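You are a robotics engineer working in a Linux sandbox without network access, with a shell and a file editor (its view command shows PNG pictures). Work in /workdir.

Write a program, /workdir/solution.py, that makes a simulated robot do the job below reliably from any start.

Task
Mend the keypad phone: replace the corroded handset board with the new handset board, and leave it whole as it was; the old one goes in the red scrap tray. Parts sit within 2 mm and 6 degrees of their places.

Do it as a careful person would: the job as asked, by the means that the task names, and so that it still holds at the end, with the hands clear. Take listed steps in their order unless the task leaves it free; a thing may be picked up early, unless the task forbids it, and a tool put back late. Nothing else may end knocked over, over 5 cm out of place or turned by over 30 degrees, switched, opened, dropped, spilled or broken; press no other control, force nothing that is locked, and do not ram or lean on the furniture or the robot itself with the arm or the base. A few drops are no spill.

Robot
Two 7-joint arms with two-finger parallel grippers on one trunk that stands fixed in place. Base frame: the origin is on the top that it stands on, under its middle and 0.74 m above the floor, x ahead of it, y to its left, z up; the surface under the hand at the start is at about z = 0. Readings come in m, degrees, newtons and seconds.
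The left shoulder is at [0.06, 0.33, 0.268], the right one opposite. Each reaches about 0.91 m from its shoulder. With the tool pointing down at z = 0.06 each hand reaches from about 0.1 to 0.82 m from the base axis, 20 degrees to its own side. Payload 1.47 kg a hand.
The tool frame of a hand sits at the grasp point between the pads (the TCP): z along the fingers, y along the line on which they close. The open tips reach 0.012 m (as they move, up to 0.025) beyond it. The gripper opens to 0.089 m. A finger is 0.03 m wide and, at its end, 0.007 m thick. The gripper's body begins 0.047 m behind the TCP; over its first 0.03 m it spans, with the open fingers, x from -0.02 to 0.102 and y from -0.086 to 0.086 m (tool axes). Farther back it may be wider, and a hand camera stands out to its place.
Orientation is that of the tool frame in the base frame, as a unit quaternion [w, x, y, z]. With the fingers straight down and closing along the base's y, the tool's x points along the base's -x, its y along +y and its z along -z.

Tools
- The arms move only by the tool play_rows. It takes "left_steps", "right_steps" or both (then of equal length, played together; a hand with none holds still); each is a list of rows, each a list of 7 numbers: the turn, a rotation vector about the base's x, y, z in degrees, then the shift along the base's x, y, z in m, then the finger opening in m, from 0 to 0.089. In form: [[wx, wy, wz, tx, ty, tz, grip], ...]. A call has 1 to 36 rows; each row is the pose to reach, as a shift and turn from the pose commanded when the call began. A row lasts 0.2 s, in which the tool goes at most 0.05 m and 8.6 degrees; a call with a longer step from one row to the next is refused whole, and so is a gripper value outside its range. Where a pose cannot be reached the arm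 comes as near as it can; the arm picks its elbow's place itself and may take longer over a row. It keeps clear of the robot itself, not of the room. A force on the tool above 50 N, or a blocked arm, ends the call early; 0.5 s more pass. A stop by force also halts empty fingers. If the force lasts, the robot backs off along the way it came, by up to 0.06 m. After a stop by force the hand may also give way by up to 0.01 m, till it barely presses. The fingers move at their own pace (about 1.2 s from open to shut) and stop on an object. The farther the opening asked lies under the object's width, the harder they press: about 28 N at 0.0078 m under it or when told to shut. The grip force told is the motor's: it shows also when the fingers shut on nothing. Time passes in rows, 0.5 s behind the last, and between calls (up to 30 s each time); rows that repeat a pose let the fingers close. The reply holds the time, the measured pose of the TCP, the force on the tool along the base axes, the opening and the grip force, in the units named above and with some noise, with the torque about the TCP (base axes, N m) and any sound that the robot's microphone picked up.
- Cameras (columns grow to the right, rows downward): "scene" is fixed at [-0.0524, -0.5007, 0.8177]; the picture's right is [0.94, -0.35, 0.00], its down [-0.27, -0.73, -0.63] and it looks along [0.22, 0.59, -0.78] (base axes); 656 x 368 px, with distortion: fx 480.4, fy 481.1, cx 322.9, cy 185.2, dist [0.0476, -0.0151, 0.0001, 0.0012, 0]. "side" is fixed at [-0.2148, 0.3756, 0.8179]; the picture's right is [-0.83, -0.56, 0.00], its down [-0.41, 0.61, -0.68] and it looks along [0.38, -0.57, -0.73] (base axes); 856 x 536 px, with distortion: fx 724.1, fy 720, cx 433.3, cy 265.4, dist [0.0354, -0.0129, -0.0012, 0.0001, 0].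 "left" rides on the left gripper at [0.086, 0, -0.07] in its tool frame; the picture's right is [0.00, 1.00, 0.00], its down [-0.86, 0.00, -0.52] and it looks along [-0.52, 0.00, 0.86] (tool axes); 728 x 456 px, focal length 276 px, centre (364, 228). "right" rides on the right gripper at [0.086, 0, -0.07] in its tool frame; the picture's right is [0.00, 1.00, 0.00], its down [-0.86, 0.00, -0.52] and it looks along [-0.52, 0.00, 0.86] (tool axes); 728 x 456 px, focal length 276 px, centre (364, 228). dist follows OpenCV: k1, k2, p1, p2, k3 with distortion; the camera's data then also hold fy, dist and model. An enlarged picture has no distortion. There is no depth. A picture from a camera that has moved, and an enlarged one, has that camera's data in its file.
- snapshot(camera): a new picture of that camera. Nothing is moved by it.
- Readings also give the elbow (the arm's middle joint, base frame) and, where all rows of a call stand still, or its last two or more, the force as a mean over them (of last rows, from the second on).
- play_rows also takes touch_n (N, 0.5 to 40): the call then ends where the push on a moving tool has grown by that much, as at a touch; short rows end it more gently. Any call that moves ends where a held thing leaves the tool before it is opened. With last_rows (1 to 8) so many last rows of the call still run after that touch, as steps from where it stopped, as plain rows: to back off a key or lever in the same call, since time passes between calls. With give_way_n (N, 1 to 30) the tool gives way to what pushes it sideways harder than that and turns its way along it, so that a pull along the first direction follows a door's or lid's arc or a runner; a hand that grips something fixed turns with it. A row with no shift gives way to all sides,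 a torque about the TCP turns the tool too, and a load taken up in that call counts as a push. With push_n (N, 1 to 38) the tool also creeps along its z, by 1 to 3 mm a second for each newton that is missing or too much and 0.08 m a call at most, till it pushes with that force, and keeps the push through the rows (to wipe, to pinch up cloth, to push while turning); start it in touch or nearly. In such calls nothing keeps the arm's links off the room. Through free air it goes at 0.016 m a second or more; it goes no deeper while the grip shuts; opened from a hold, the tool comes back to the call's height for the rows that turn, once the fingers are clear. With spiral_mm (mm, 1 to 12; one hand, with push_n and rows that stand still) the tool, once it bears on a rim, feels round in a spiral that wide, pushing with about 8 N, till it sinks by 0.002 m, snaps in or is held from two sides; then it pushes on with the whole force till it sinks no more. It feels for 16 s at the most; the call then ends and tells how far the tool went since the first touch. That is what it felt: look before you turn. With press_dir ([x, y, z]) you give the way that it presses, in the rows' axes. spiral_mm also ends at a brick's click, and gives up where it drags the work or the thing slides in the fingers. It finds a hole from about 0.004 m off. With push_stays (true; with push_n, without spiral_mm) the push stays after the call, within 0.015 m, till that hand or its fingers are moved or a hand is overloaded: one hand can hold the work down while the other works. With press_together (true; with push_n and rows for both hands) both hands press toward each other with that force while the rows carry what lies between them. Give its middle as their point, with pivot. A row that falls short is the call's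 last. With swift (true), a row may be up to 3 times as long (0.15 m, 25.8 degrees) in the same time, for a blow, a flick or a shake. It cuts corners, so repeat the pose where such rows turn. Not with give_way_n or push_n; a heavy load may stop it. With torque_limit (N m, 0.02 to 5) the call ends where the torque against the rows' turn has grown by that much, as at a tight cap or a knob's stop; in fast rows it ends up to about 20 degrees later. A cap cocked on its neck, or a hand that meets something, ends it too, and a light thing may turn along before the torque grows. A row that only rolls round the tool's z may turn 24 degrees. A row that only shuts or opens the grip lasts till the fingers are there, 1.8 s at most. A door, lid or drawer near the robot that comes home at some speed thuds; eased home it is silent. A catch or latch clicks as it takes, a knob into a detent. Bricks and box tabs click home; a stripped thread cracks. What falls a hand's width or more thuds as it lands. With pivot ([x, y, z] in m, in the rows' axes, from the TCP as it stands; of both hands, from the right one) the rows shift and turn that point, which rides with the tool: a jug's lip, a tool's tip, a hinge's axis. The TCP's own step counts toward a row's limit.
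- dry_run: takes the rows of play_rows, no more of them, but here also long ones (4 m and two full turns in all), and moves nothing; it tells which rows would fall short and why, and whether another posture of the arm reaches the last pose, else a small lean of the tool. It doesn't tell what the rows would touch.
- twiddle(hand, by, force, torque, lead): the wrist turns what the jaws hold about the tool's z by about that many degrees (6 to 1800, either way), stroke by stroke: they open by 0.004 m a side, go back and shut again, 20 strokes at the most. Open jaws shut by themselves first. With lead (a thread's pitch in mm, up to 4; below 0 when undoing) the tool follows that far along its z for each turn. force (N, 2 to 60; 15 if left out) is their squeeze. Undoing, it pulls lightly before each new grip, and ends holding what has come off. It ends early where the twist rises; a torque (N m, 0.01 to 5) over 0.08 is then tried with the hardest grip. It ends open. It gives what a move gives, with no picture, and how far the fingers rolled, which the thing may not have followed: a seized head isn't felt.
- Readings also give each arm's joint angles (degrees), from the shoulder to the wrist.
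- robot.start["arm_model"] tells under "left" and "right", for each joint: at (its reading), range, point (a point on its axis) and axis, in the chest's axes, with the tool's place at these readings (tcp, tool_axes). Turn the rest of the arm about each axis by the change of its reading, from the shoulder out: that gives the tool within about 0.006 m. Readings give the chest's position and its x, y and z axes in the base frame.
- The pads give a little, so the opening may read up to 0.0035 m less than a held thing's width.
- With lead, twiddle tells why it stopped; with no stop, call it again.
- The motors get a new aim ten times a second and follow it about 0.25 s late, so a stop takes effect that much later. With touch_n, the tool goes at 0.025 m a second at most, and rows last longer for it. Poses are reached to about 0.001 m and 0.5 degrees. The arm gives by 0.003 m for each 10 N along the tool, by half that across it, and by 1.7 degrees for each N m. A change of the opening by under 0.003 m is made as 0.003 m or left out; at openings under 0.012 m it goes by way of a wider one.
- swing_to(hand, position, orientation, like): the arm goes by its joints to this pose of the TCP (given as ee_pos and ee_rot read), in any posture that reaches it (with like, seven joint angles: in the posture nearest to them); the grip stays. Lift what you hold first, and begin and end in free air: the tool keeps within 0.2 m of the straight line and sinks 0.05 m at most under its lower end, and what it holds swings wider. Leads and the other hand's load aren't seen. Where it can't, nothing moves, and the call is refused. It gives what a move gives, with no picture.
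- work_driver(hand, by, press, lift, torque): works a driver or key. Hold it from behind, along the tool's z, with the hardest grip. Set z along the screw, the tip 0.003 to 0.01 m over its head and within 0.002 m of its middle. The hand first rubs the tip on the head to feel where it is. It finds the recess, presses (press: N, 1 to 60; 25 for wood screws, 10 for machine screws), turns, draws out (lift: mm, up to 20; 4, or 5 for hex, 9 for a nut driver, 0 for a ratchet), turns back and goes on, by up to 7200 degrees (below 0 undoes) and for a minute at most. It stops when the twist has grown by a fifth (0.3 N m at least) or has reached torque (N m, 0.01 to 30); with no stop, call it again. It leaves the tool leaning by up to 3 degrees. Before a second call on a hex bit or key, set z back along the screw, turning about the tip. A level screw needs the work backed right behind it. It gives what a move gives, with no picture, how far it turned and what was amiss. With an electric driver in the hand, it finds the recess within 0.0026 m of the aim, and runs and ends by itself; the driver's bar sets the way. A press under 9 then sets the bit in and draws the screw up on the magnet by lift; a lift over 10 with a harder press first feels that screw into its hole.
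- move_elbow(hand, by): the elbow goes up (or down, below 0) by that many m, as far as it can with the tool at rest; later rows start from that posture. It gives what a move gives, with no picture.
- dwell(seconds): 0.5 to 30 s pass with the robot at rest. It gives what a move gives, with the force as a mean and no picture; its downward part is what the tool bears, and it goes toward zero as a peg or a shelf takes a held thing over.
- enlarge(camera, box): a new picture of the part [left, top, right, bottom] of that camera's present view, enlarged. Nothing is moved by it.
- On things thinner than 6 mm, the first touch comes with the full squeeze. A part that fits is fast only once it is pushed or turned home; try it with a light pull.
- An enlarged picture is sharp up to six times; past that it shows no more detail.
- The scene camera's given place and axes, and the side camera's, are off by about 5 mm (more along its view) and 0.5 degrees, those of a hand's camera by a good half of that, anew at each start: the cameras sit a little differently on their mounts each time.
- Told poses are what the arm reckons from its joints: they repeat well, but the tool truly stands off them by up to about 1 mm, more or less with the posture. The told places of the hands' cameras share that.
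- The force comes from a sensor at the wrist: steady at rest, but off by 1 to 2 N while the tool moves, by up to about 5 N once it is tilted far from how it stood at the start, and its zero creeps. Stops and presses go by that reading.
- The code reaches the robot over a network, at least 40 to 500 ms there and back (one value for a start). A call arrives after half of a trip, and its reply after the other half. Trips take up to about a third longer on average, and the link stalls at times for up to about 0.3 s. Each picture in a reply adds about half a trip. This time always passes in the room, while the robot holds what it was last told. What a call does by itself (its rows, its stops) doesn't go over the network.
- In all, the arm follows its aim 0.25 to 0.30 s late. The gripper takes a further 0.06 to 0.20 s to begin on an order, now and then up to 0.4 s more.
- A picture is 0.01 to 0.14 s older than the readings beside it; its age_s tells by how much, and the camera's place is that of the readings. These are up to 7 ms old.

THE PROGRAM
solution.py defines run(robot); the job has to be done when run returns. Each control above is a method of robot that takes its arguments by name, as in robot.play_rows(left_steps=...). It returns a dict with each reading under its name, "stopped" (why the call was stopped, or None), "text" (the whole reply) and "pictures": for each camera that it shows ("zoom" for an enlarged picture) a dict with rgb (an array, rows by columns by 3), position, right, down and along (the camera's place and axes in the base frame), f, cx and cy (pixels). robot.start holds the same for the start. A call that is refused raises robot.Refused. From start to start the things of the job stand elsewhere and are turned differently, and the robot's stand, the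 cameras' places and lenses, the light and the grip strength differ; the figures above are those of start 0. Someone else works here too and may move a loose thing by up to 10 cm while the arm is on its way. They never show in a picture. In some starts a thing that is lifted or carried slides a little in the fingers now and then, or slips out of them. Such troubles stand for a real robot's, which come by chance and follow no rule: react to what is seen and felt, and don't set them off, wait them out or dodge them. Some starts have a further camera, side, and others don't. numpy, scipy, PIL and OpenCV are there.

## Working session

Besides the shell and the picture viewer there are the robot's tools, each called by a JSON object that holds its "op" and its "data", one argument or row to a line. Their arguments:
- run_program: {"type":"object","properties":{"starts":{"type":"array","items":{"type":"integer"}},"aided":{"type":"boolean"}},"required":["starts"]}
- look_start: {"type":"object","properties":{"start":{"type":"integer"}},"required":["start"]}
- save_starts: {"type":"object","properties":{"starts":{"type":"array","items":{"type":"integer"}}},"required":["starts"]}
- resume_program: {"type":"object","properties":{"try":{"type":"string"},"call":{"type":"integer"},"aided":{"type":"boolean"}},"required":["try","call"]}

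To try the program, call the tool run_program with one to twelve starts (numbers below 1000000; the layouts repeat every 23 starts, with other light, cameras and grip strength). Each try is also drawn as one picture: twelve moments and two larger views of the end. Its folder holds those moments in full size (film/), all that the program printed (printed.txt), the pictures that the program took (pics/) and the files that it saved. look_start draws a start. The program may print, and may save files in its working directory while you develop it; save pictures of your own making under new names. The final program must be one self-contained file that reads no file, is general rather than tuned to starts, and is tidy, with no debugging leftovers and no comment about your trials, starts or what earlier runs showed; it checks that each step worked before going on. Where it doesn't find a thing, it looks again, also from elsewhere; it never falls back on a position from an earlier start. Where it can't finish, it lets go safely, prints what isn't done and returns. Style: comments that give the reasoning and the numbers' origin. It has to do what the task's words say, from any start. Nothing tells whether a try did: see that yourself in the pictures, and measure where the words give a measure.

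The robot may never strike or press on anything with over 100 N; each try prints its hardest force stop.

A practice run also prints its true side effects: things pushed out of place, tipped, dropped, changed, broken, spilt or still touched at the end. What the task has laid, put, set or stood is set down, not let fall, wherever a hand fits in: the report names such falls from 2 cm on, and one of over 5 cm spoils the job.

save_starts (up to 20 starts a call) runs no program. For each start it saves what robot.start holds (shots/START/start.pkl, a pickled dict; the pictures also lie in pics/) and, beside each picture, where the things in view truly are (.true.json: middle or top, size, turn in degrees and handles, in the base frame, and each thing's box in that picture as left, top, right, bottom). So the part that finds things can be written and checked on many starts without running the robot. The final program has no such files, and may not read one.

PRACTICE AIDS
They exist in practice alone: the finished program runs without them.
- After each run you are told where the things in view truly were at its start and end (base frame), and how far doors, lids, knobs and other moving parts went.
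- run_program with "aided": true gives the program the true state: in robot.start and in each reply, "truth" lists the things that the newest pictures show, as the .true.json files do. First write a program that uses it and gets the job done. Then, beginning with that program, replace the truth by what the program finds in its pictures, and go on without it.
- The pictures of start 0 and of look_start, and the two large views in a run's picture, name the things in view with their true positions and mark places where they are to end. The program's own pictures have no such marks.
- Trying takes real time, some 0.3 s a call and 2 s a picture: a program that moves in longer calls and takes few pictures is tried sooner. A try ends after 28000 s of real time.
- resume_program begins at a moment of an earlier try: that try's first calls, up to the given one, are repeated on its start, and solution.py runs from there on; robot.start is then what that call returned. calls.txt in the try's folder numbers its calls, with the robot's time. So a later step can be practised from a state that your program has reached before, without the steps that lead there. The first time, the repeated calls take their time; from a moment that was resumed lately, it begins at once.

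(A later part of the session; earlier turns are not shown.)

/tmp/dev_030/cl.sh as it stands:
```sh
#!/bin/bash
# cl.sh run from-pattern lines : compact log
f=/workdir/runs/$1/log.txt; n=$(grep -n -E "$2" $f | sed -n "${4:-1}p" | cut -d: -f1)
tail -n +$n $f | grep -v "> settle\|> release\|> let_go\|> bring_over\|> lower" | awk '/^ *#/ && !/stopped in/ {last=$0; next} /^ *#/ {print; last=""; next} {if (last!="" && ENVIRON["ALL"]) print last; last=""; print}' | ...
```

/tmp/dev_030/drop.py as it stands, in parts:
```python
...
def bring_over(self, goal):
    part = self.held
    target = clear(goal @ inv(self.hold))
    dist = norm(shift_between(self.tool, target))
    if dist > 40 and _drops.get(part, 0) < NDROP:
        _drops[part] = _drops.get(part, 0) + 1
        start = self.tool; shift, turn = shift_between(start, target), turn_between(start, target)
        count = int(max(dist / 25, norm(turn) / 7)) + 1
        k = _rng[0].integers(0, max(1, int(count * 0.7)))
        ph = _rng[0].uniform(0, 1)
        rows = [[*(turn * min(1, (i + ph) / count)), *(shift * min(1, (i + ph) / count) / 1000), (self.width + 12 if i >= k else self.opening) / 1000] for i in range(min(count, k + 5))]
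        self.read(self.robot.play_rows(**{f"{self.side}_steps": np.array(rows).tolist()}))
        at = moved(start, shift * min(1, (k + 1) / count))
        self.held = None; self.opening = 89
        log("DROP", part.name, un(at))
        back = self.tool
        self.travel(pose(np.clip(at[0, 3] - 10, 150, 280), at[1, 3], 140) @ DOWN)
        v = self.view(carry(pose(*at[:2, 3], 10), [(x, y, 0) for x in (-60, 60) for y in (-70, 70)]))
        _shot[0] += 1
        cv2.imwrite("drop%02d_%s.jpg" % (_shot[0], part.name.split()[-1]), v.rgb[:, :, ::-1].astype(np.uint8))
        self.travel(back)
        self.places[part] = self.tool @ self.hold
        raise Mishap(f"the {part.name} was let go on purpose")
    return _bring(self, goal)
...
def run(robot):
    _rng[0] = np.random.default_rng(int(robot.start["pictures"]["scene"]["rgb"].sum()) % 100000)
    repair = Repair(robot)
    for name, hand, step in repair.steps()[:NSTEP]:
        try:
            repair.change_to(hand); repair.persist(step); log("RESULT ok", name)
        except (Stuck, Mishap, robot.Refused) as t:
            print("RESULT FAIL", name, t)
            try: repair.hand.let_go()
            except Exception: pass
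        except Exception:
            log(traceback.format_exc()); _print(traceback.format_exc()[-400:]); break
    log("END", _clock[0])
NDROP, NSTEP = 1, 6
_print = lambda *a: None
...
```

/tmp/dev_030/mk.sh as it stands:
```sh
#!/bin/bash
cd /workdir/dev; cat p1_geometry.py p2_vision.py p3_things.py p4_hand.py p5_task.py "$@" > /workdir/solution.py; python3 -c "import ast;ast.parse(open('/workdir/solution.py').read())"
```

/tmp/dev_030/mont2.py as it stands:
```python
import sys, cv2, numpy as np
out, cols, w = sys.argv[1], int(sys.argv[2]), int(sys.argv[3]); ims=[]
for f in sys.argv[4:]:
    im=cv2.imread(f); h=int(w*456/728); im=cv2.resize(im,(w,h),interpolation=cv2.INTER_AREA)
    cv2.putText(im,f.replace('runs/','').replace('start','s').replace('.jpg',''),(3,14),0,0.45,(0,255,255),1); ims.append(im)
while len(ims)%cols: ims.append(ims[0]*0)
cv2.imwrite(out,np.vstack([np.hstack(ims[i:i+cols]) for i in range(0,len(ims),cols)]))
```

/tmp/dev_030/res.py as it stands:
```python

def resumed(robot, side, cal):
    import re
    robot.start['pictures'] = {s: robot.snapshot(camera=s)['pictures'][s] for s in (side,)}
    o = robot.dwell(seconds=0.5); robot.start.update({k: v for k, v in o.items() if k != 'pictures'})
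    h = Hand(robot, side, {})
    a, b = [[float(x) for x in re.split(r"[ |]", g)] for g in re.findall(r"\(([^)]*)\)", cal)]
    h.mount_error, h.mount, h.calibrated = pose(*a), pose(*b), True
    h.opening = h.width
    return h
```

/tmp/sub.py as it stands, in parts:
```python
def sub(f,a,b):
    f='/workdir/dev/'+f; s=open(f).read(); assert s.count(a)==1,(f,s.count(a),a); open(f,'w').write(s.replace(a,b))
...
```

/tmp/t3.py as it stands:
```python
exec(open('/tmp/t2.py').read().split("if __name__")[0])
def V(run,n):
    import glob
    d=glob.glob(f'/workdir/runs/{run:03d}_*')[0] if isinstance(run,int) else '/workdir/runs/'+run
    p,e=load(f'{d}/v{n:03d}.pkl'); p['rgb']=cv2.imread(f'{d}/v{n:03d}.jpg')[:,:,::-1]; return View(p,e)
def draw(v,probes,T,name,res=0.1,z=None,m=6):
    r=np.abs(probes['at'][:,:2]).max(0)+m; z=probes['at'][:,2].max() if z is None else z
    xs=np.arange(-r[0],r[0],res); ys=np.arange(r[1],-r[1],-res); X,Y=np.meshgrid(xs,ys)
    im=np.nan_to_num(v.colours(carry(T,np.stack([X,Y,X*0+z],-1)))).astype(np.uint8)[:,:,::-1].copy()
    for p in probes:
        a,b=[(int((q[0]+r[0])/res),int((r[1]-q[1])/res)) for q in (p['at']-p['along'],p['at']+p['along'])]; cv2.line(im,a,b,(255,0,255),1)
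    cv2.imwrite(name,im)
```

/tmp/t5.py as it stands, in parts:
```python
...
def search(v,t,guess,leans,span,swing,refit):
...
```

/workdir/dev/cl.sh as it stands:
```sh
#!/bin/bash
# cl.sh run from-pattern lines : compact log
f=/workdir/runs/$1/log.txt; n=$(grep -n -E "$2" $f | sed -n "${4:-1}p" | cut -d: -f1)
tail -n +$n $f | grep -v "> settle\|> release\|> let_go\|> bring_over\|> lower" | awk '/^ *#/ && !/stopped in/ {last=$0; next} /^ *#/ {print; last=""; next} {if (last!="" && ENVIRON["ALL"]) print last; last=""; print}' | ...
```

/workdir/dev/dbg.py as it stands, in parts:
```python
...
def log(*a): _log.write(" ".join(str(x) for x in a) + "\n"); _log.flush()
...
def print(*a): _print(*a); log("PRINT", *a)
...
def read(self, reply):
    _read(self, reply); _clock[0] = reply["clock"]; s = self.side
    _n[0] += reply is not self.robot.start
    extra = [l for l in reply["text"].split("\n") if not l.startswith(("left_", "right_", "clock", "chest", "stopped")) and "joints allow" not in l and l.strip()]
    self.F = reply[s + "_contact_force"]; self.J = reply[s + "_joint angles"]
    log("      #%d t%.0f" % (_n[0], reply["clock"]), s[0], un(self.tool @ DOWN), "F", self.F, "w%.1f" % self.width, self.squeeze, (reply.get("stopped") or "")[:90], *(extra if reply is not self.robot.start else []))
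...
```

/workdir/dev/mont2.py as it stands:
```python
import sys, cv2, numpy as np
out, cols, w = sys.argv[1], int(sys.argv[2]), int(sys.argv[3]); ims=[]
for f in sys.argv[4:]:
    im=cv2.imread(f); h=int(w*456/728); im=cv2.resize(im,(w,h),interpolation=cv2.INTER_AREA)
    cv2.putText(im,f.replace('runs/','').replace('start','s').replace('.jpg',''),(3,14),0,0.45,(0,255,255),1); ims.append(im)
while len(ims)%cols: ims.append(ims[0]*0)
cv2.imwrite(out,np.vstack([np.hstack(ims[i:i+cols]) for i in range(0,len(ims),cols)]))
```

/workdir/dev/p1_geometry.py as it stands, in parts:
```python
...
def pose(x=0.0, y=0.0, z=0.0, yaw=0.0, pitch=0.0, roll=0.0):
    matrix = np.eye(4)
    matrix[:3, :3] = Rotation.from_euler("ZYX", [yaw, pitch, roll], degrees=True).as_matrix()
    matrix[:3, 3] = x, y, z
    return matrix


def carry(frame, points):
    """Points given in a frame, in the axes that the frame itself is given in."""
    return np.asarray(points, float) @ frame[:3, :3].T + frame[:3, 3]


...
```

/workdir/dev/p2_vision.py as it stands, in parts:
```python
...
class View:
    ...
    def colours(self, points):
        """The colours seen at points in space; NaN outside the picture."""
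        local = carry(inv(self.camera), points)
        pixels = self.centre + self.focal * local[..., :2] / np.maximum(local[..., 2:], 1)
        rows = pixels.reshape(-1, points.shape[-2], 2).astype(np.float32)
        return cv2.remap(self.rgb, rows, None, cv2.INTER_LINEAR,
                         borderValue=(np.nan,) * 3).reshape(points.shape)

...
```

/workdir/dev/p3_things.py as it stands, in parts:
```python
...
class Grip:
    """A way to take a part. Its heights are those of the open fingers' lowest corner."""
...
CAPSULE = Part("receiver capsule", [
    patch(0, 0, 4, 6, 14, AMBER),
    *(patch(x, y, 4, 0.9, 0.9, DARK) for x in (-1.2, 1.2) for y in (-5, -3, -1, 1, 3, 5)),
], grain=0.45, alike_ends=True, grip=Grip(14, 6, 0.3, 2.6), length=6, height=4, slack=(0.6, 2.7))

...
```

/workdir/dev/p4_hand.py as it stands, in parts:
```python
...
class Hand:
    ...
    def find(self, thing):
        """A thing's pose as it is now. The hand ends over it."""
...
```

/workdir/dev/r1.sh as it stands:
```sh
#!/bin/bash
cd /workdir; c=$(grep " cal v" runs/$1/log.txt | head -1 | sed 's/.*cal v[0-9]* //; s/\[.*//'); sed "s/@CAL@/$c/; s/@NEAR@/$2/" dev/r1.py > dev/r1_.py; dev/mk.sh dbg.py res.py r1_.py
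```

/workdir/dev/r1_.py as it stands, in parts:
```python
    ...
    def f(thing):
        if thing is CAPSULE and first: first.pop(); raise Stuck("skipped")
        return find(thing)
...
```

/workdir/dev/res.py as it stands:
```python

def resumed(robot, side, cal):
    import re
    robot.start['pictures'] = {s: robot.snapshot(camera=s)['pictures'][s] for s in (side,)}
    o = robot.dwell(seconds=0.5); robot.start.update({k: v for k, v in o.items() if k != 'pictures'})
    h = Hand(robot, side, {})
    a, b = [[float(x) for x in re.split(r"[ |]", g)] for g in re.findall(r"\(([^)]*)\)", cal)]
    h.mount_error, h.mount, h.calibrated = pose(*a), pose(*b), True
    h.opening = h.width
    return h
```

```bash
cd /workdir; W=110 dev/cl.sh 033_start34 "find cream" 90 1 | grep -v "cream rest"; dev/r1.sh 030_start35 "217,115,39"
```

```text
v004 capsule None q 0.5 205
> find_overturned (207.0 186.0 39.0|0.0 0.0 0.0)  spot
v010 (207.5 191.5 10.0|0.0 0.0 0.0)
> roll (207.5 191.5 10.0|0.0 0.0 0.0) G(t0 c-6 p-1 w14) (201.8 146.4 13.8|89.8 0.0 0.0) 
#14 t239 r (216.4 192.1 36.5|0.1 -0.9 -0.0) F [0.0, -0.7, 0.6] w21.5 0.3 T8
PRINT Trying again: the jaws shut to 5.5 mm, not on the capsule. m 7.5 13.9
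v019 capsule None q 0.5 205
> find_overturned (207.0 186.0 39.0|0.0 0.0 0.0)  spot
v025 (207.7 191.2 10.0|0.0 0.0 0.0)
> roll (207.7 191.2 10.0|0.0 0.0 0.0) G(t180 c-6 p-1 w14) (201.7 146.4 13.6|89.8 0.0 0.0) 
#29 t275 r (198.5 191.6 35.3|-180.0 -1.1 -0.1) F [-0.1, -0.4, 1.1] w21.3 0.1 T8
> touch_down (201.7 146.4 13.6|89.8 -65.0 0.0) 
#34 t290 r (201.7 127.4 40.5|89.8 -65.8 0.3) F [-0.1, -1.0, 0.9] w13.5 15.7 T10 m 4.3 -14.0
v038 capsule None q 0.2 205
> find_overturned (201.7 146.4 13.6|89.8 0.0 0.0)  spot
v044 (202.7 148.6 10.0|-90.0 0.0 0.0)
> roll (202.7 148.6 10.0|90.0 0.0 0.0) G(t0 c-6 p-1 w14) (201.6 146.2 13.6|89.8 0.0 0.0) 
#48 t324 r (202.7 158.0 40.0|90.1 -0.8 0.0) F [0.0, -0.6, 0.8] w21.5 0.1 T3
> touch_down (201.6 146.2 13.6|89.8 -65.0 0.0) 
#53 t335 r (201.5 127.9 40.1|89.8 -65.9 -0.1) F [-0.1, -0.7, 0.7] w14.0 22.2 T8 m 1.2 -0.0
v057 capsule (201.6 145.8 13.0|88.9 -11.6 0.1) q 0.9 4
> find_overturned (201.6 146.2 13.6|89.8 0.0 0.0)  spot
v063 (202.1 142.9 10.0|-90.0 0.0 0.0)
> roll (202.1 142.9 10.0|90.0 0.0 0.0) G(t0 c-6 p-1 w14) (201.4 146.2 13.7|89.8 0.0 0.0) 
#67 t368 r (201.6 152.5 39.8|89.6 -0.6 0.0) F [-0.3, -1.0, 0.5] w22.0 0.1 T5
> touch_down (201.4 146.2 13.7|89.8 -65.0 -0.0) 
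#72 t380 r (201.6 127.5 40.2|89.5 -65.8 0.6) F [-0.1, -0.4, 0.9] w14.0 18.2 T10 m 3.4 0.8
v076 capsule (201.9 142.7 14.5|89.8 0.4 -0.2) q 1.0 4
> find capsule  m 3.5 0.6
v078 capsule (201.9 142.6 14.3|89.8 0.3 -0.2) q 1.0 4 m 154.1 -12.6 m 49.8 7.7 m 154.1 -12.6 m 0.0 0.0
> clasp capsule (201.9 142.6 14.3|89.8 0.0 0.0) G(t0 c15 p0 w14)  m 0.7 -0.3
v084 capsule (201.8 141.8 13.8|88.9 2.7 0.1) q 0.6 205 m 0.7 -0.3 m 0.3 0.3
v088 capsule (201.7 142.8 40.4|89.6 0.7 -0.4) q 0.9 4 grip (-1.4 0.0 25.1|0.0 -0.7 0.0) m 0.5 -0.0
v090 capsule (206.5 186.8 40.9|-0.2 0.2 -0.0) q 0.9 4 grip (-1.4 -0.0 25.2|0.0 -0.9 0.1)
> touch_down (206.8 185.1 6.6|-0.1 0.0 0.0) 
#92 t422 r (205.3 184.9 32.9|-0.2 -0.6 0.1) F [-0.1, -0.9, 0.5] w14.0 18.2 T21
> find capsule  m 0.4 -0.1
v098 capsule (206.3 184.5 7.5|-0.1 0.3 0.1) q 0.9 4 m 187.4 -19.4 m 0.9 0.8
PRINT done
```

{"op": "resume_program", "data": {
  "try": "030_start35",
  "call": 95
}}

```text
start 35: the program ran to its end; ended at 357 s after 79 calls; force stops 0; side effects: none; picture: runs/034_start35/film.png
truly, at the start (base frame, m): new handset board middle [0.092, -0.117, 0.015], turned -102.0 degrees; keypad middle [0.163, 0.0, 0.031], turned -90.0 degrees; small display middle [0.211, 0.0, 0.029], turned -90.0 degrees; front cover middle [0.19, 0.0, 0.029], turned -90.0 degrees; scrap top [0.245, -0.2, 0.006], turned -79.0 degrees; leaflet middle [0.463, -0.102, 0.133], turned -85.0 degrees; red scrap tray middle [0.245, -0.2, 0.015], turned -79.0 degrees; washer middle [0.247, -0.447, 0.015], turned -90.0 degrees; washer middle [0.247, -0.492, 0.015], turned -90.0 degrees; cream cover rest middle [0.185, 0.185, 0.008], turned -90.0 degrees; clamp jaw middle [0.18, -0.451, 0.015], turned -90.0 degrees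; purple board rest middle [0.084, -0.155, 0.008], turned -102.0 degrees; clamp jaw middle [0.12, -0.451, 0.015], turned -90.0 degrees; thumb nut middle [0.247, -0.56, 0.014], turned -90.0 degrees; grey clamp rest middle [0.185, -0.515, 0.008], turned -90.0 degrees
truly, at the end (base frame, m): new handset board middle [0.092, -0.117, 0.015], turned -102.0 degrees; keypad middle [0.161, 0.18, 0.01], turned -90.0 degrees; small display middle [0.249, 0.18, 0.009], turned -90.0 degrees; receiver capsule middle [0.205, 0.184, 0.009], turned -90.0 degrees; front cover middle [0.216, 0.238, 0.01], turned -90.0 degrees; corroded handset board middle [0.19, 0.0, 0.027], turned -90.0 degrees; scrap top [0.245, -0.2, 0.006], turned -79.0 degrees; cream cover rest middle [0.185, 0.185, 0.008], turned -90.0 degrees; mended orange phone middle [0.15, 0.465, 0.008], turned -90.0 degrees; purple board rest middle [0.084, -0.155, 0.008], turned -102.0 degrees; leaflet middle [0.463, -0.102, 0.133], turned -85.0 degrees; red scrap tray middle [0.245, -0.2, 0.015], turned -79.0 degrees; leaflet middle [0.469, 0.8, 0.133], turned -90.0 degrees
Trying another grip: the receiver capsule does not show between the fingers.
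done
```

```bash
cd /workdir; W=110 dev/cl.sh 034_start35 "find cream" 90 1 | grep -v "cream rest"
```

```text
v004 capsule None q 0.2 205
> find_overturned (217.0 115.0 39.0|0.0 0.0 0.0)  spot
v010 (226.4 71.1 10.0|24.4 0.0 0.0)
> roll (226.4 71.1 10.0|24.4 0.0 0.0) G(t0 c-6 p-1 w14) (199.3 145.1 12.6|90.0 0.0 0.0) 
#14 t225 r (235.2 74.7 27.0|24.7 -0.9 0.0) F [0.2, 0.5, 0.1] w21.6 0.0 T21
> touch_down (199.3 145.1 12.6|90.0 -65.0 0.0) 
#19 t238 r (199.7 126.2 40.5|89.6 -65.7 0.2) F [0.5, 1.2, -2.0] w14.0 21.7 T7 m 2.7 -0.1
v023 capsule (198.7 143.3 11.9|89.2 -10.9 1.1) q 0.9 4
> find_overturned (199.3 145.1 12.6|90.0 0.0 0.0)  spot
v029 (199.3 139.9 10.0|-90.0 0.0 0.0)
> roll (199.3 139.9 10.0|90.0 0.0 0.0) G(t0 c-6 p-1 w14) (199.5 145.1 12.7|90.0 0.0 0.0) 
#33 t271 r (199.3 149.1 38.8|90.1 -1.0 0.0) F [0.2, -0.1, 0.1] w22.0 0.0 T5
> touch_down (199.5 145.1 12.7|90.0 -65.0 0.0) 
#38 t283 r (199.8 126.5 40.7|90.3 -65.8 -0.4) F [0.9, 1.1, -1.8] w14.0 18.4 T8 m 4.5 0.6
v042 capsule (198.7 140.7 13.3|90.6 0.3 0.0) q 1.0 4
> find capsule  m 4.2 0.8
v044 capsule (198.8 140.9 13.5|90.6 0.5 0.1) q 1.0 4 m 155.2 -13.4 m 50.5 8.0 m 155.2 -13.4 m 0.0 0.0
> clasp capsule (198.8 140.9 13.5|90.6 0.0 0.0) G(t0 c15 p0 w14)  m 19.9 19.2
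v051 capsule None q 0.2 205
PRINT the capsule does not show between the fingers. m 0.1 -0.6
v055 capsule (198.9 140.9 12.8|90.5 0.0 0.0) q 1.0 4 m 0.1 -0.5 m 0.0 0.0
> clasp capsule (198.9 140.9 12.8|90.5 0.0 0.0) G(t0 c0 p12 w14)  m 0.1 0.2
v061 capsule (199.0 140.9 13.1|90.5 0.3 0.1) q 1.0 4 m 0.1 0.2 m 1.8 2.3
v065 capsule (197.9 140.8 38.8|97.7 -1.1 -8.3) q 0.9 4 grip (-9.7 -2.5 27.0|-5.2 14.4 8.1) m 1.1 0.5
v067 capsule (206.0 185.4 39.9|1.2 0.4 -0.8) q 0.8 4 grip (-10.9 -2.5 26.3|-6.0 13.6 9.1)
> touch_down (204.3 184.2 5.5|0.0 0.0 0.0) 
#69 t344 r (193.8 181.4 37.5|-6.3 13.5 9.2) F [0.5, 0.8, 0.0] w14.8 22.7 T14
> find capsule  m 0.4 -5.2
v075 capsule (204.4 183.8 5.9|0.3 0.1 0.0) q 1.0 4 m 0.1 -0.0
v077 capsule (204.4 183.7 5.9|0.4 0.1 -0.1) q 1.0 4 m 187.0 -21.0 m 0.3 0.3
PRINT done
```

```bash
cd /workdir; python3 dev/mont2.py /tmp/m.png 3 520 runs/034_start35/v051.jpg runs/033_start34/v084.jpg runs/034_start35/v065.jpg
```

```text
(no output)
```

View /tmp/m.png

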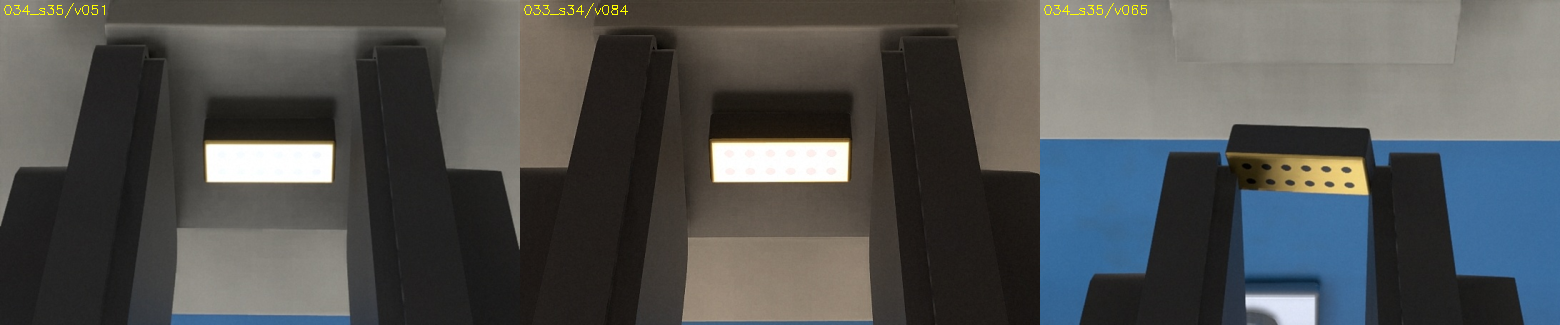

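```bash
cd /workdir; cat > /tmp/e.py <<'E'
exec(open('/tmp/sub.py').read())
sub('p3_things.py','''grip=Grip(14, 6, 0.3, 2.6), length=6, height=4, slack=(0.6, 2.7))''','''grip=Grip(14, 6, 0.3, 2.6), length=6, height=4, slack=(0.6, 2.7),
    spares=[Grip(14, 6, 0.3, 2.6, corner=5 * way, pitch=12 * way) for way in (1, -1)])''')
sub('drop.py','''    if dist > 40 and _drops.get(part, 0) < NDROP:
        _drops[part] = _drops.get(part, 0) + 1
''','''    key = part, goal[1, 3] > 100
    if dist > 40 and _drops.get(key, 0) < NDROP and part in PARTS:
        _drops[key] = _drops.get(key, 0) + 1
''')
sub('drop.py','NDROP, NSTEP = 1, 6','NDROP, NSTEP, PARTS = 1, 10, [CAPSULE]')
sub('drop.py','''            except Exception: pass
''','''            except Exception: pass
            break
''')
E
python3 /tmp/e.py; dev/mk.sh dbg.py drop.py; for s in 32 36 42; do echo == $s; W=130 ALL=1 dev/cl.sh 030_start$s "> seat" 26 2 | cut -c1-150; done
```

```text
== 32
> seat (238.8 0.0 27.2|-0.1 0.0 0.0) 
#208 t382 r (239.1 2.9 65.8|-1.1 -0.5 -6.3) F [0.3, 0.2, 0.1] w14.4 22.5  m 0.4 0.0
v209 capsule (238.7 0.3 41.1|-0.8 -0.4 0.6) q 0.9 4 grip (0.8 2.8 24.4|-0.1 -0.0 -6.9)
#217 t396 r (239.5 2.7 57.4|-0.4 -0.1 -6.9) F [0.1, 0.2, -0.1] w14.4 22.5  m 0.2 0.3
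v218 capsule (238.9 -0.1 33.3|-0.3 -0.0 -0.0) q 0.9 4 grip (0.7 2.7 24.3|-0.1 0.0 -6.9) m 0.3 0.0
#219 t398 r (239.6 3.0 54.7|-0.4 -0.0 -7.0) F [0.1, 0.2, 0.5] w14.4 22.0 T7 m 0.1 3.0
#220 t400 r (239.6 2.9 60.9|-0.4 -0.1 -6.9) F [0.3, 0.1, -0.2] w14.4 22.7  m 0.4 -0.0
v221 capsule (239.2 -0.0 36.4|-0.3 -0.1 -0.0) q 0.9 4 grip (0.8 2.7 24.3|-0.1 0.0 -6.8)
#224 t405 r (239.9 3.1 57.2|0.0 0.0 -6.8) F [0.2, 0.1, -0.2] w14.4 22.5  m 0.2 0.2
v225 capsule (239.3 0.1 33.0|0.1 -0.0 -0.0) q 0.9 4 grip (0.7 2.7 24.3|-0.1 0.0 -6.8) m 0.5 -0.2
#226 t407 r (239.8 3.2 54.8|-0.4 -0.0 -6.8) F [0.3, -0.1, 0.3] w14.4 22.7 T8 m 0.4 3.1
#227 t409 r (239.8 2.9 61.1|-0.4 -0.0 -6.7) F [0.4, 0.0, -0.1] w14.4 22.3  m 0.3 -0.1
v228 capsule (239.2 0.0 36.5|-0.3 -0.0 -0.0) q 0.9 4
== 36
> seat (236.8 -1.5 25.4|0.0 0.0 0.0) 
#203 t434 r (236.2 -1.7 66.2|0.1 -0.2 0.8) F [-0.9, -0.1, -0.5] w13.9 18.9  m 0.3 0.0
v204 capsule (236.2 -1.7 40.8|0.3 -0.0 -0.6) q 0.9 4 grip (-0.1 -0.5 25.2|-0.2 -0.1 1.4)
#208 t443 r (236.4 -2.4 56.3|-0.1 -0.1 1.4) F [-0.6, -0.3, -0.4] w13.9 18.6  m 0.0 0.1
v209 capsule (236.5 -1.8 31.1|0.0 0.0 0.0) q 0.9 4 grip (-0.1 -0.5 25.2|-0.2 -0.0 1.4) m 0.4 -0.2
#210 t446 r (236.9 -2.1 52.5|-0.2 -0.1 1.4) F [-0.7, 0.3, -0.6] w13.9 19.0 T9 m 0.1 1.8
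#212 t450 r (237.0 -1.8 65.6|-0.2 -0.1 1.4) F [-0.8, -0.2, -0.9] w19.9 0.1 
> find capsule 
#213 t452 r (237.3 -1.7 66.1|-0.2 0.1 -0.1) F [-0.9, -0.3, -0.3] w19.9 0.1  m 0.4 -0.2
v214 capsule (236.7 -1.2 26.5|-0.0 8.7 -0.1) q 1.0 4 m 0.5 1.5
#215 t455 r (190.5 0.0 66.1|0.3 11.7 -0.0) F [-1.1, -0.5, -0.2] w45.1 0.0  m 2.3 -1.2
v216 new board (187.8 -1.7 24.8|0.0 -0.0 -0.3) q 0.9 4
> find capsule 
#217 t458 r (237.3 -1.4 65.1|-0.3 0.0 0.1) F [-1.1, 0.0, -0.3] w19.9 0.1  m 0.2 -0.1
v218 capsule (236.7 -1.2 26.2|-0.0 11.5 -0.2) q 1.0 4 m 0.8 1.3
== 42
> seat (238.0 -0.2 26.8|0.0 0.0 0.0) 
#200 t349 r (237.7 2.0 66.0|-0.8 -0.0 -5.1) F [0.3, 0.2, -0.2] w14.4 27.4  m 0.2 -0.1
v201 capsule (238.2 -0.3 41.6|-0.6 0.0 0.4) q 0.9 4 grip (-0.5 2.2 24.1|-0.1 -0.1 -5.6)
#202 t350 r (237.2 1.8 57.5|0.0 -0.1 -5.1) F [0.1, 0.3, -0.1] w14.4 27.7  m 0.3 0.1
v203 capsule (237.6 -0.5 33.4|-0.0 0.0 0.6) q 1.0 4 grip (-0.5 2.2 24.1|0.0 -0.1 -5.8) m 0.5 0.7
#204 t352 r (237.7 2.1 54.6|-0.1 -0.1 -5.5) F [-0.1, -0.1, 0.3] w14.4 27.6 T7 m 0.2 3.6
#205 t354 r (237.6 1.8 60.8|-0.1 -0.1 -5.5) F [0.2, 0.1, -0.4] w14.4 28.1  m 0.2 0.1
v206 capsule (238.1 -0.5 36.7|-0.1 -0.0 0.3) q 1.0 4 grip (-0.5 2.2 24.0|0.0 -0.1 -5.7)
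#216 t372 r (237.3 2.1 56.7|0.1 -0.2 -5.8) F [0.7, -0.2, -0.1] w14.4 27.5  m 0.1 -0.0
v217 capsule (238.0 -0.2 32.5|0.2 -0.0 -0.3) q 0.9 4 grip (-0.4 2.1 24.2|0.0 -0.1 -5.5) m 0.1 -0.2
#218 t374 r (237.4 2.4 54.5|0.1 -0.2 -5.8) F [0.1, -0.2, 0.2] w14.4 27.9 T5 m 0.4 3.5
#219 t375 r (237.3 2.1 60.2|0.1 -0.2 -5.8) F [0.0, 0.1, -0.1] w14.4 27.8  m 0.1 0.1
v220 capsule (237.8 -0.3 36.1|0.2 -0.0 -0.3) q 0.9 4
```

```bash
cd /workdir; for s in 32 42; do echo == $s; W=130 ALL=1 dev/cl.sh 030_start$s "> clasp receiver" 9 2 | cut -c1-150; done; echo == 36; W=130 ALL=1 dev/cl.sh 030_start36 "> seat receiver|> seat \(23" 75 1 | cut -c1-150 | tail -n +17
```

```text
== 32
> clasp capsule (205.8 184.9 6.7|-0.1 0.0 0.0) G(t0 c15 p0 w14) 
#202 t373 r (206.0 184.9 32.5|-0.1 -0.2 0.1) F [0.5, 0.3, 0.1] w19.9 0.2  m 0.2 -0.3
v203 capsule (206.0 184.9 6.4|-0.2 0.1 -0.0) q 1.0 4 m 0.2 -0.3
#206 t379 r (205.9 185.2 65.5|-0.1 0.3 0.2) F [0.3, -0.1, -0.3] w14.4 23.1  m 0.8 2.1
v207 capsule (205.2 185.1 41.1|0.7 0.3 6.3) q 0.9 4 grip (0.8 2.5 24.5|-0.8 -0.1 -6.1)
== 42
> clasp capsule (206.2 184.5 6.5|0.0 0.0 0.0) G(t0 c15 p0 w14) 
#194 t340 r (205.8 184.6 32.1|0.1 0.1 0.0) F [0.0, -0.1, 0.4] w20.5 0.2 T13 m 0.1 -0.2
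v195 capsule (206.2 184.6 6.3|-0.0 0.3 -0.0) q 0.9 4 m 0.1 -0.2
#198 t346 r (206.0 184.4 66.3|0.1 0.1 0.0) F [-0.1, -0.4, -0.2] w14.4 28.3  m 0.2 2.1
v199 capsule (206.4 184.6 42.3|0.7 0.1 4.9) q 0.9 4 grip (-0.5 1.9 24.1|-0.6 -0.0 -4.9)
== 36
#222 t469 r (237.2 -0.7 52.1|-0.0 0.2 -0.3) F [-0.9, -0.1, 0.2] w20.4 0.1 T13 m 0.7 0.3
v223 capsule (236.6 -1.6 26.1|-0.1 9.3 -0.1) q 0.9 4 m 0.7 0.3
#226 t476 r (237.5 -0.9 66.4|-0.0 0.2 -0.3) F [-0.8, 0.1, -0.1] w13.9 17.8  m 0.6 0.5
v227 capsule (237.1 -1.1 40.4|0.0 9.0 -0.0) q 0.9 4 grip (-4.0 0.0 25.5|0.0 -8.9 -0.2)
> seat (236.8 -1.6 25.4|0.0 0.0 0.0) 
#228 t478 r (232.8 -1.3 66.2|-0.0 -8.9 -0.0) F [-1.1, 0.3, 0.0] w13.9 18.4  m 0.7 -0.2
v229 capsule (236.1 -0.9 40.2|0.2 2.9 -0.0) q 0.9 4 grip (-5.0 -0.0 25.5|-0.1 -11.8 0.0)
#230 t481 r (232.0 -1.9 56.6|0.0 -11.8 -0.2) F [-1.1, 0.1, 0.0] w13.9 18.0  m 0.1 -0.1
v231 capsule (236.8 -2.0 30.8|0.1 0.9 -0.1) q 0.9 4 grip (-5.3 -0.0 25.5|-0.1 -12.6 0.0) m 0.3 -0.4
#232 t484 r (232.1 -1.9 53.3|0.0 -12.1 -0.4) F [-0.8, 0.2, 0.2] w13.9 18.2 T7 m 0.5 2.3
#234 t488 r (232.0 -2.3 66.2|-0.0 -12.4 0.1) F [-0.9, -0.2, -0.5] w20.4 0.2 
> find capsule 
#235 t490 r (237.4 -1.8 65.6|0.1 -0.1 -0.1) F [-1.1, 0.2, -0.6] w20.4 0.0  m 0.2 -0.5
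v236 capsule (236.6 -1.9 26.6|-0.0 9.0 -0.3) q 1.0 4 m 0.5 1.6
#237 t493 r (190.0 0.2 65.6|-0.1 12.0 -0.3) F [-1.4, 0.2, -0.1] w45.1 0.1  m 2.3 -1.0
v238 new board (187.9 -1.7 25.0|-0.0 -0.0 -0.3) q 0.9 4
> find capsule 
#239 t496 r (237.6 -1.8 65.8|0.1 -0.0 0.2) F [-1.1, 0.3, -0.7] w20.4 0.1  m 0.1 -0.1
v240 capsule (236.3 -1.9 26.4|-0.0 12.0 -0.3) q 1.0 4 m 0.3 1.5 m 0.9 0.5
> clasp capsule (236.3 -1.9 26.4|-0.0 0.0 0.0) G(t0 c15 p0 w14) 
#243 t504 r (236.3 -2.2 52.3|0.0 -0.2 -0.0) F [-1.3, -0.1, -0.4] w19.9 0.0  m 1.1 0.4
v244 capsule (236.7 -1.9 26.4|-0.1 9.5 -0.1) q 0.9 4 m 1.1 0.4
#247 t511 r (236.4 -2.5 66.3|-0.0 0.4 -0.1) F [-1.0, 0.1, -0.3] w13.9 18.4  m 1.0 0.6
v248 capsule (236.5 -2.5 40.5|0.0 9.4 -0.1) q 0.9 4 grip (-4.7 -0.0 25.4|-0.1 -9.0 0.1)
> seat (236.9 -1.8 25.4|-0.0 0.0 0.0) 
#249 t514 r (232.6 -1.6 66.1|-0.2 -9.1 0.2) F [-1.3, 0.3, -0.2] w13.9 18.6  m 0.4 -0.3
```

```bash
cd /workdir; cat > /tmp/s1.py <<'E'
import re,glob,sys,numpy as np
P=lambda s:[float(x) for x in re.split(r"[ |]",s)]
for d in sorted(sum([glob.glob(f'runs/{r}_*') for r in sys.argv[1:]],[])):
    L=open(d+'/log.txt').read()
    first=re.search(r"look v\d+ receiver capsule \(([^)]*)\)",L)
    i=L.find('> seat (23'); i=i if i>0 else L.find('> seat (24')
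    if i<0: continue
    seats=[P(x) for x in re.findall(r"> seat \((2[34][^)]*)\)",L)]
    last=P(re.findall(r"look v\d+ receiver capsule \(([^)]*)\)",L)[-1]); f=P(first[1])
    b=P(re.findall(r"look v\d+ new board \(([^)]*)\)",L[:i])[-1])
    print(d[5:],'orig %.1f %.1f %.1f'%tuple(f[:3]),'| seat-orig %.1f %.1f'%(seats[0][0]-f[0],seats[0][1]-f[1]),'| final-orig %.1f %.1f %.1f'%(last[0]-f[0],last[1]-f[1],last[2]-f[2]),'| final-seat %.1f %.1f'%(last[0]-seats[0][0],last[1]-seats[0][1]),'| bz %.1f p %.1f'%(b[2]+1-f[2],b[4]),'n',len(seats))
E
python3 /tmp/s1.py 028 029 030 031
```

```text
028_start14 orig 239.6 0.1 27.1 | seat-orig 0.3 0.1 | final-orig 0.4 0.2 -0.1 | final-seat 0.1 0.1 | bz 0.3 p 0.1 n 1
028_start15 orig 239.1 -0.0 27.0 | seat-orig -0.2 -0.2 | final-orig -0.2 -0.6 -0.1 | final-seat 0.0 -0.5 | bz 0.0 p -0.2 n 1
028_start16 orig 238.9 0.3 26.9 | seat-orig 0.3 0.0 | final-orig 0.4 -0.3 0.3 | final-seat 0.1 -0.3 | bz 0.6 p -0.3 n 1
028_start17 orig 238.9 0.3 27.4 | seat-orig 0.4 -0.5 | final-orig 0.4 -0.5 -0.2 | final-seat 0.0 -0.0 | bz 0.2 p 0.0 n 1
028_start18 orig 239.0 0.7 26.9 | seat-orig 0.2 -0.3 | final-orig 0.3 -0.1 0.2 | final-seat 0.1 0.2 | bz -0.5 p -0.2 n 1
028_start19 orig 239.6 0.3 27.2 | seat-orig 0.1 -0.5 | final-orig -0.3 0.2 -0.4 | final-seat -0.4 0.7 | bz -0.4 p 0.1 n 1
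028_start20 orig 238.7 -1.0 26.1 | seat-orig 0.4 0.8 | final-orig 0.3 1.0 0.0 | final-seat -0.1 0.2 | bz 1.4 p -0.2 n 1
028_start21 orig 239.2 0.4 27.4 | seat-orig 0.4 -0.0 | final-orig 0.2 0.2 0.1 | final-seat -0.2 0.2 | bz -0.1 p -0.1 n 1
028_start22 orig 238.7 0.2 27.1 | seat-orig 0.2 0.1 | final-orig 0.5 -0.3 -0.1 | final-seat 0.2 -0.4 | bz 0.1 p 0.2 n 1
028_start23 orig 238.8 0.4 26.3 | seat-orig 0.1 -0.3 | final-orig 0.3 -0.3 0.3 | final-seat 0.1 -0.0 | bz 0.8 p 0.0 n 1
028_start24 orig 239.4 0.6 26.9 | seat-orig 0.0 0.1 | final-orig 0.2 -0.2 -0.2 | final-seat 0.2 -0.3 | bz -0.0 p -0.1 n 1
029_start20 orig 238.4 -0.8 26.1 | seat-orig 0.2 0.3 | final-orig -0.3 0.4 -0.0 | final-seat -0.5 0.1 | bz 0.4 p -0.1 n 1
029_start25 orig 240.6 0.3 26.9 | seat-orig -0.4 -0.3 | final-orig -0.5 -0.9 0.2 | final-seat -0.0 -0.6 | bz 0.1 p -0.2 n 1
029_start26 orig 239.3 -0.1 27.0 | seat-orig -0.7 -0.0 | final-orig -0.3 0.2 0.1 | final-seat 0.4 0.2 | bz 0.1 p -0.1 n 1
029_start27 orig 239.7 -1.1 26.3 | seat-orig -0.9 0.1 | final-orig -0.2 -0.0 -0.3 | final-seat 0.6 -0.1 | bz -0.3 p 0.0 n 1
029_start28 orig 240.2 0.8 28.2 | seat-orig -0.7 -0.8 | final-orig -0.1 -0.6 0.0 | final-seat 0.5 0.2 | bz -0.2 p -0.1 n 1
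029_start29 orig 239.1 0.2 27.3 | seat-orig 0.1 0.1 | final-orig 0.3 -0.3 0.0 | final-seat 0.2 -0.4 | bz 0.1 p -0.4 n 1
029_start30 orig 238.7 0.2 27.0 | seat-orig -0.8 0.2 | final-orig -0.0 0.1 -0.3 | final-seat 0.8 -0.1 | bz -0.1 p 0.2 n 1
030_start31 orig 239.5 0.4 27.3 | seat-orig -0.6 -0.4 | final-orig -0.5 -0.3 -0.1 | final-seat 0.1 0.1 | bz -0.2 p -0.4 n 1
030_start32 orig 239.3 -0.4 27.3 | seat-orig -0.5 0.5 | final-orig -0.2 0.2 -0.3 | final-seat 0.2 -0.2 | bz -0.2 p 0.1 n 1
030_start33 orig 239.0 0.4 27.1 | seat-orig -0.1 -0.1 | final-orig 0.2 -0.3 0.1 | final-seat 0.3 -0.2 | bz 0.0 p -0.1 n 1
030_start36 orig 238.0 -1.4 25.4 | seat-orig -1.2 -0.2 | final-orig -0.8 0.1 0.1 | final-seat 0.4 0.3 | bz 0.5 p -0.0 n 6
030_start37 orig 239.3 0.3 27.0 | seat-orig -1.1 -0.6 | final-orig -0.8 -0.3 0.1 | final-seat 0.3 0.3 | bz -0.0 p 0.4 n 3
030_start38 orig 239.3 -0.1 27.4 | seat-orig -0.4 0.4 | final-orig 0.2 0.6 -0.2 | final-seat 0.5 0.2 | bz 0.3 p -0.1 n 1
030_start39 orig 239.1 -0.1 26.8 | seat-orig -0.7 -0.0 | final-orig 0.2 -0.4 0.3 | final-seat 0.9 -0.4 | bz 0.2 p -0.2 n 1
030_start40 orig 239.3 0.0 27.4 | seat-orig -1.2 0.1 | final-orig -0.6 0.2 -0.4 | final-seat 0.6 0.1 | bz -0.2 p 0.2 n 1
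030_start41 orig 239.4 0.9 27.1 | seat-orig -0.8 -0.7 | final-orig -0.3 -0.3 -0.1 | final-seat 0.4 0.4 | bz -0.3 p 0.5 n 1
030_start42 orig 239.2 0.2 26.8 | seat-orig -1.1 -0.5 | final-orig -0.7 -0.1 -0.2 | final-seat 0.4 0.3 | bz 0.0 p -0.1 n 1
031_start34 orig 239.6 -0.3 27.5 | seat-orig -0.3 0.0 | final-orig -0.0 0.4 0.1 | final-seat 0.3 0.3 | bz -0.1 p -0.1 n 1
031_start35 orig 238.5 -1.0 26.5 | seat-orig -0.8 0.0 | final-orig -0.3 -0.2 -0.1 | final-seat 0.5 -0.2 | bz -0.1 p 0.3 n 1
```

```bash
cd /workdir; cat > /tmp/a5.py <<'E'
exec(open('/tmp/t3.py').read())
import re
P=lambda s:[float(x) for x in re.split(r"[ |]",s)]
ims=[]
for s in (31,36,37,39,40,42):
    run=f'030_start{s}'; L=open(f'runs/{run}/log.txt').read(); i=L.find('> seat (23')
    n,b=re.findall(r"look v(\d+) new board \(([^)]*)\)",L[:i])[-1]; T=pose(*P(b)); v=V(run,int(n))
    res=0.08; xs=np.arange(-58,58,res); ys=np.arange(24,-24,-res)[::2]; X,Y=np.meshgrid(xs,ys)
    im=np.nan_to_num(v.colours(carry(T,np.stack([X,Y,X*0+2.5],-1)))).astype(np.uint8)[:,:,::-1].copy()
    prof=im[np.abs(ys)<5].mean(0).min(1); m=(xs>42)&(xs<56)
    g=np.gradient(cv2.GaussianBlur(prof[None],(0,0),1.5)[0])
    from scipy.signal import find_peaks
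    print(s,[(round(xs[k],2),int(g[k]*10)) for k in find_peaks(np.abs(g)*m,height=1.0)[0]])
    for x in (46,52,20.9-21.5,20.9+21.5,-26.8-20.25,-26.8+20.25): cv2.line(im,(int((x+58)/res),100),(int((x+58)/res),200),(255,0,255),1)
    ims.append(im)
cv2.imwrite('/tmp/m.png',np.vstack(ims[:3]))
E
python3 /tmp/a5.py
```

```text
31 [(np.float64(45.12), 139), (np.float64(45.68), -33), (np.float64(46.96), -93), (np.float64(49.92), 15), (np.float64(50.4), -13), (np.float64(53.28), 170), (np.float64(53.76), -200), (np.float64(54.64), -22), (np.float64(55.04), 47), (np.float64(55.44), -27)]
36 [(np.float64(45.2), 174), (np.float64(45.68), -36), (np.float64(46.88), -101), (np.float64(49.92), 12), (np.float64(50.4), -11), (np.float64(53.2), 183), (np.float64(53.76), -188), (np.float64(54.8), -49), (np.float64(55.2), 70), (np.float64(55.68), -21)]
37 [(np.float64(45.2), 161), (np.float64(45.68), -62), (np.float64(46.96), -80), (np.float64(49.92), 14), (np.float64(50.4), -13), (np.float64(53.28), 188), (np.float64(53.84), -215), (np.float64(54.56), -29), (np.float64(55.12), 55), (np.float64(55.52), -37)]
39 [(np.float64(45.12), 230), (np.float64(45.68), -65), (np.float64(46.88), -106), (np.float64(49.92), 16), (np.float64(50.48), -14), (np.float64(53.2), 215), (np.float64(53.76), -218), (np.float64(54.8), -50), (np.float64(55.28), 66), (np.float64(55.76), -11)]
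40 [(np.float64(45.12), 180), (np.float64(45.68), -50), (np.float64(46.88), -81), (np.float64(49.92), 13), (np.float64(50.48), -12), (np.float64(53.12), 174), (np.float64(53.76), -171), (np.float64(54.72), -41), (np.float64(55.2), 60), (np.float64(55.68), -20)]
42 [(np.float64(45.2), 161), (np.float64(45.68), -46), (np.float64(46.96), -89), (np.float64(49.92), 12), (np.float64(50.4), -10), (np.float64(53.2), 171), (np.float64(53.76), -173), (np.float64(54.8), -45), (np.float64(55.2), 60), (np.float64(55.68), -23)]
```

View /tmp/m.png

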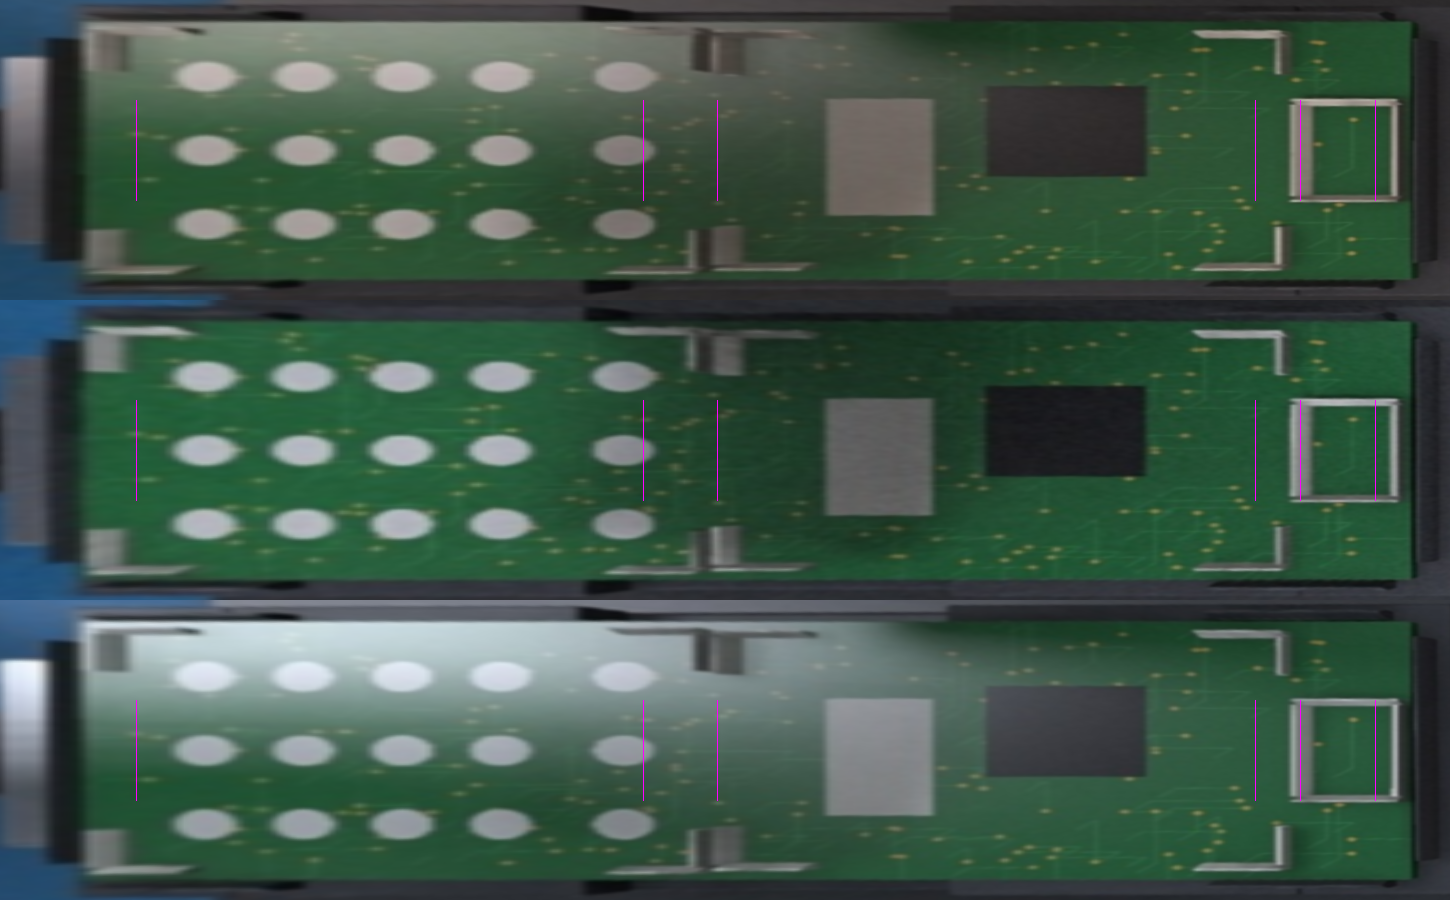

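```bash
cd /workdir; cat > /tmp/a5.py <<'E'
exec(open('/tmp/t3.py').read())
import re
from scipy.signal import find_peaks
P=lambda s:[float(x) for x in re.split(r"[ |]",s)]
prof={}
for s in (31,32,33,36,37,38,39,40,41,42):
    run=f'030_start{s}'; L=open(f'runs/{run}/log.txt').read(); i=L.find('> seat (23')
    n,b=re.findall(r"look v(\d+) new board \(([^)]*)\)",L[:i])[-1]; T=pose(*P(b)); v=V(run,int(n))
    xs=np.arange(-58,58,.04)
    for name,ys in (('mid',np.linspace(-5,5,21)),('side',np.r_[np.linspace(-17,-14,10)])):
        X,Y=np.meshgrid(xs,ys); prof.setdefault(name,[]).append(np.nan_to_num(v.colours(carry(T,np.stack([X,Y,X*0+2.5],-1)))).mean(0)[:,0])
print('eye',carry(inv(T),v.camera[:3,3]))
im=np.full((600,1450,3),255,np.uint8)
for k,name in enumerate(prof):
    p=np.mean(prof[name],0); g=np.gradient(p)
    print(name,[(round(float(xs[k]),2),int(g[k]*10)) for k in find_peaks(np.abs(g),height=.6,distance=8)[0]])
E
python3 /tmp/a5.py; cat > /tmp/s2.py <<'E'
import re,glob,sys,numpy as np
P=lambda s:[float(x) for x in re.split(r"[ |]",s)]
for name,pat in (('receiver capsule','2[34]'),('display','2[01]'),('keypad','16')):
  for r in sys.argv[1:]:
    o=[]
    for d in sorted(glob.glob(f'runs/{r}_*')):
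        L=open(d+'/log.txt').read(); j=L.rfind('> swing',0,L.rfind('> press')); L2=L[j:]
        seats=[P(x) for x in re.findall(r"> seat \((%s\d[^)]*)\)"%pat,L2)]
        if not seats or j<0: continue
        f=P(re.search(r"look v\d+ %s \(([^)]*)\)"%name,L)[1]); last=P(re.findall(r"look v\d+ %s \(([^)]*)\)"%name,L)[-1])
        o.append([seats[0][0]-f[0],seats[0][1]-f[1],last[0]-seats[0][0],last[1]-seats[0][1],len(seats)])
    print(name,r,len(o),'seat-orig, final-seat, n',np.mean(o,0).round(2),np.std(o,0).round(2))
E
python3 /tmp/s2.py 028 030
```

```text
eye [98.74 -3.41 93.53]
mid [(-57.92, 24), (-57.52, 17), (-54.32, -20), (-53.92, -14), (-51.4, 9), (-43.68, 13), (-43.32, 11), (-39.44, -14), (-39.12, -13), (-35.72, 14), (-35.32, 11), (-34.84, 6), (-31.56, -15), (-28.56, 10), (-28.2, 17), (-27.6, 12), (-27.2, 7), (-24.68, -6), (-24.24, -9), (-23.84, -14), (-23.52, -15), (-20.28, 15), (-19.28, 6), (-16.56, -10), (-15.8, -16), (-10.36, 11), (-5.88, -13), (8.08, 31), (16.6, -34), (20.84, -11), (33.68, 15), (45.2, 109), (45.64, -27), (46.88, -59), (50.0, 11), (50.4, -9), (53.24, 117), (53.76, -134), (54.36, -9), (54.8, -25), (55.16, 38), (55.52, -14), (57.16, 14)]
side [(-54.52, -7), (-54.2, -10), (-51.96, 12), (-51.56, 31), (-51.24, 34), (-50.84, 28), (-48.2, -22), (-47.88, -17), (-28.16, 6), (-16.96, -6), (-14.44, 7), (-13.48, -6), (-13.16, -8), (-11.32, 6), (-9.52, 8), (-3.04, 24), (-2.36, -25), (-1.08, 31), (-0.32, -11), (1.2, -18), (13.28, 7), (16.52, 6), (23.12, 9), (24.6, -10), (25.96, 12), (26.8, -13), (35.12, 12), (35.8, -12), (38.24, 13), (39.76, -13), (43.96, 100), (44.52, -87), (45.28, -20), (48.96, 7), (49.8, 28), (50.4, -29), (54.48, 8), (54.84, -36), (55.2, 38), (55.56, -14), (57.16, 16)]
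receiver capsule 028 11 seat-orig, final-seat, n [ 0.21 -0.07  0.01  0.    1.  ] [0.18 0.34 0.17 0.33 0.  ]
receiver capsule 030 10 seat-orig, final-seat, n [-0.75 -0.15  0.41  0.09  1.7 ] [0.36 0.38 0.22 0.25 1.55]
display 028 11 seat-orig, final-seat, n [ 0.21 -0.07  0.05  0.06  1.45] [0.18 0.27 0.36 0.36 1.44]
display 030 10 seat-orig, final-seat, n [-0.45  0.19  0.27  0.01  1.  ] [0.42 0.43 0.32 0.22 0.  ]
keypad 028 11 seat-orig, final-seat, n [ 0.21 -0.07  0.15  0.14  1.  ] [0.18 0.17 0.43 0.18 0.  ]
keypad 030 10 seat-orig, final-seat, n [-0.79  0.39  0.43 -0.1   1.1 ] [0.43 0.2  0.2  0.34 0.3 ]
```

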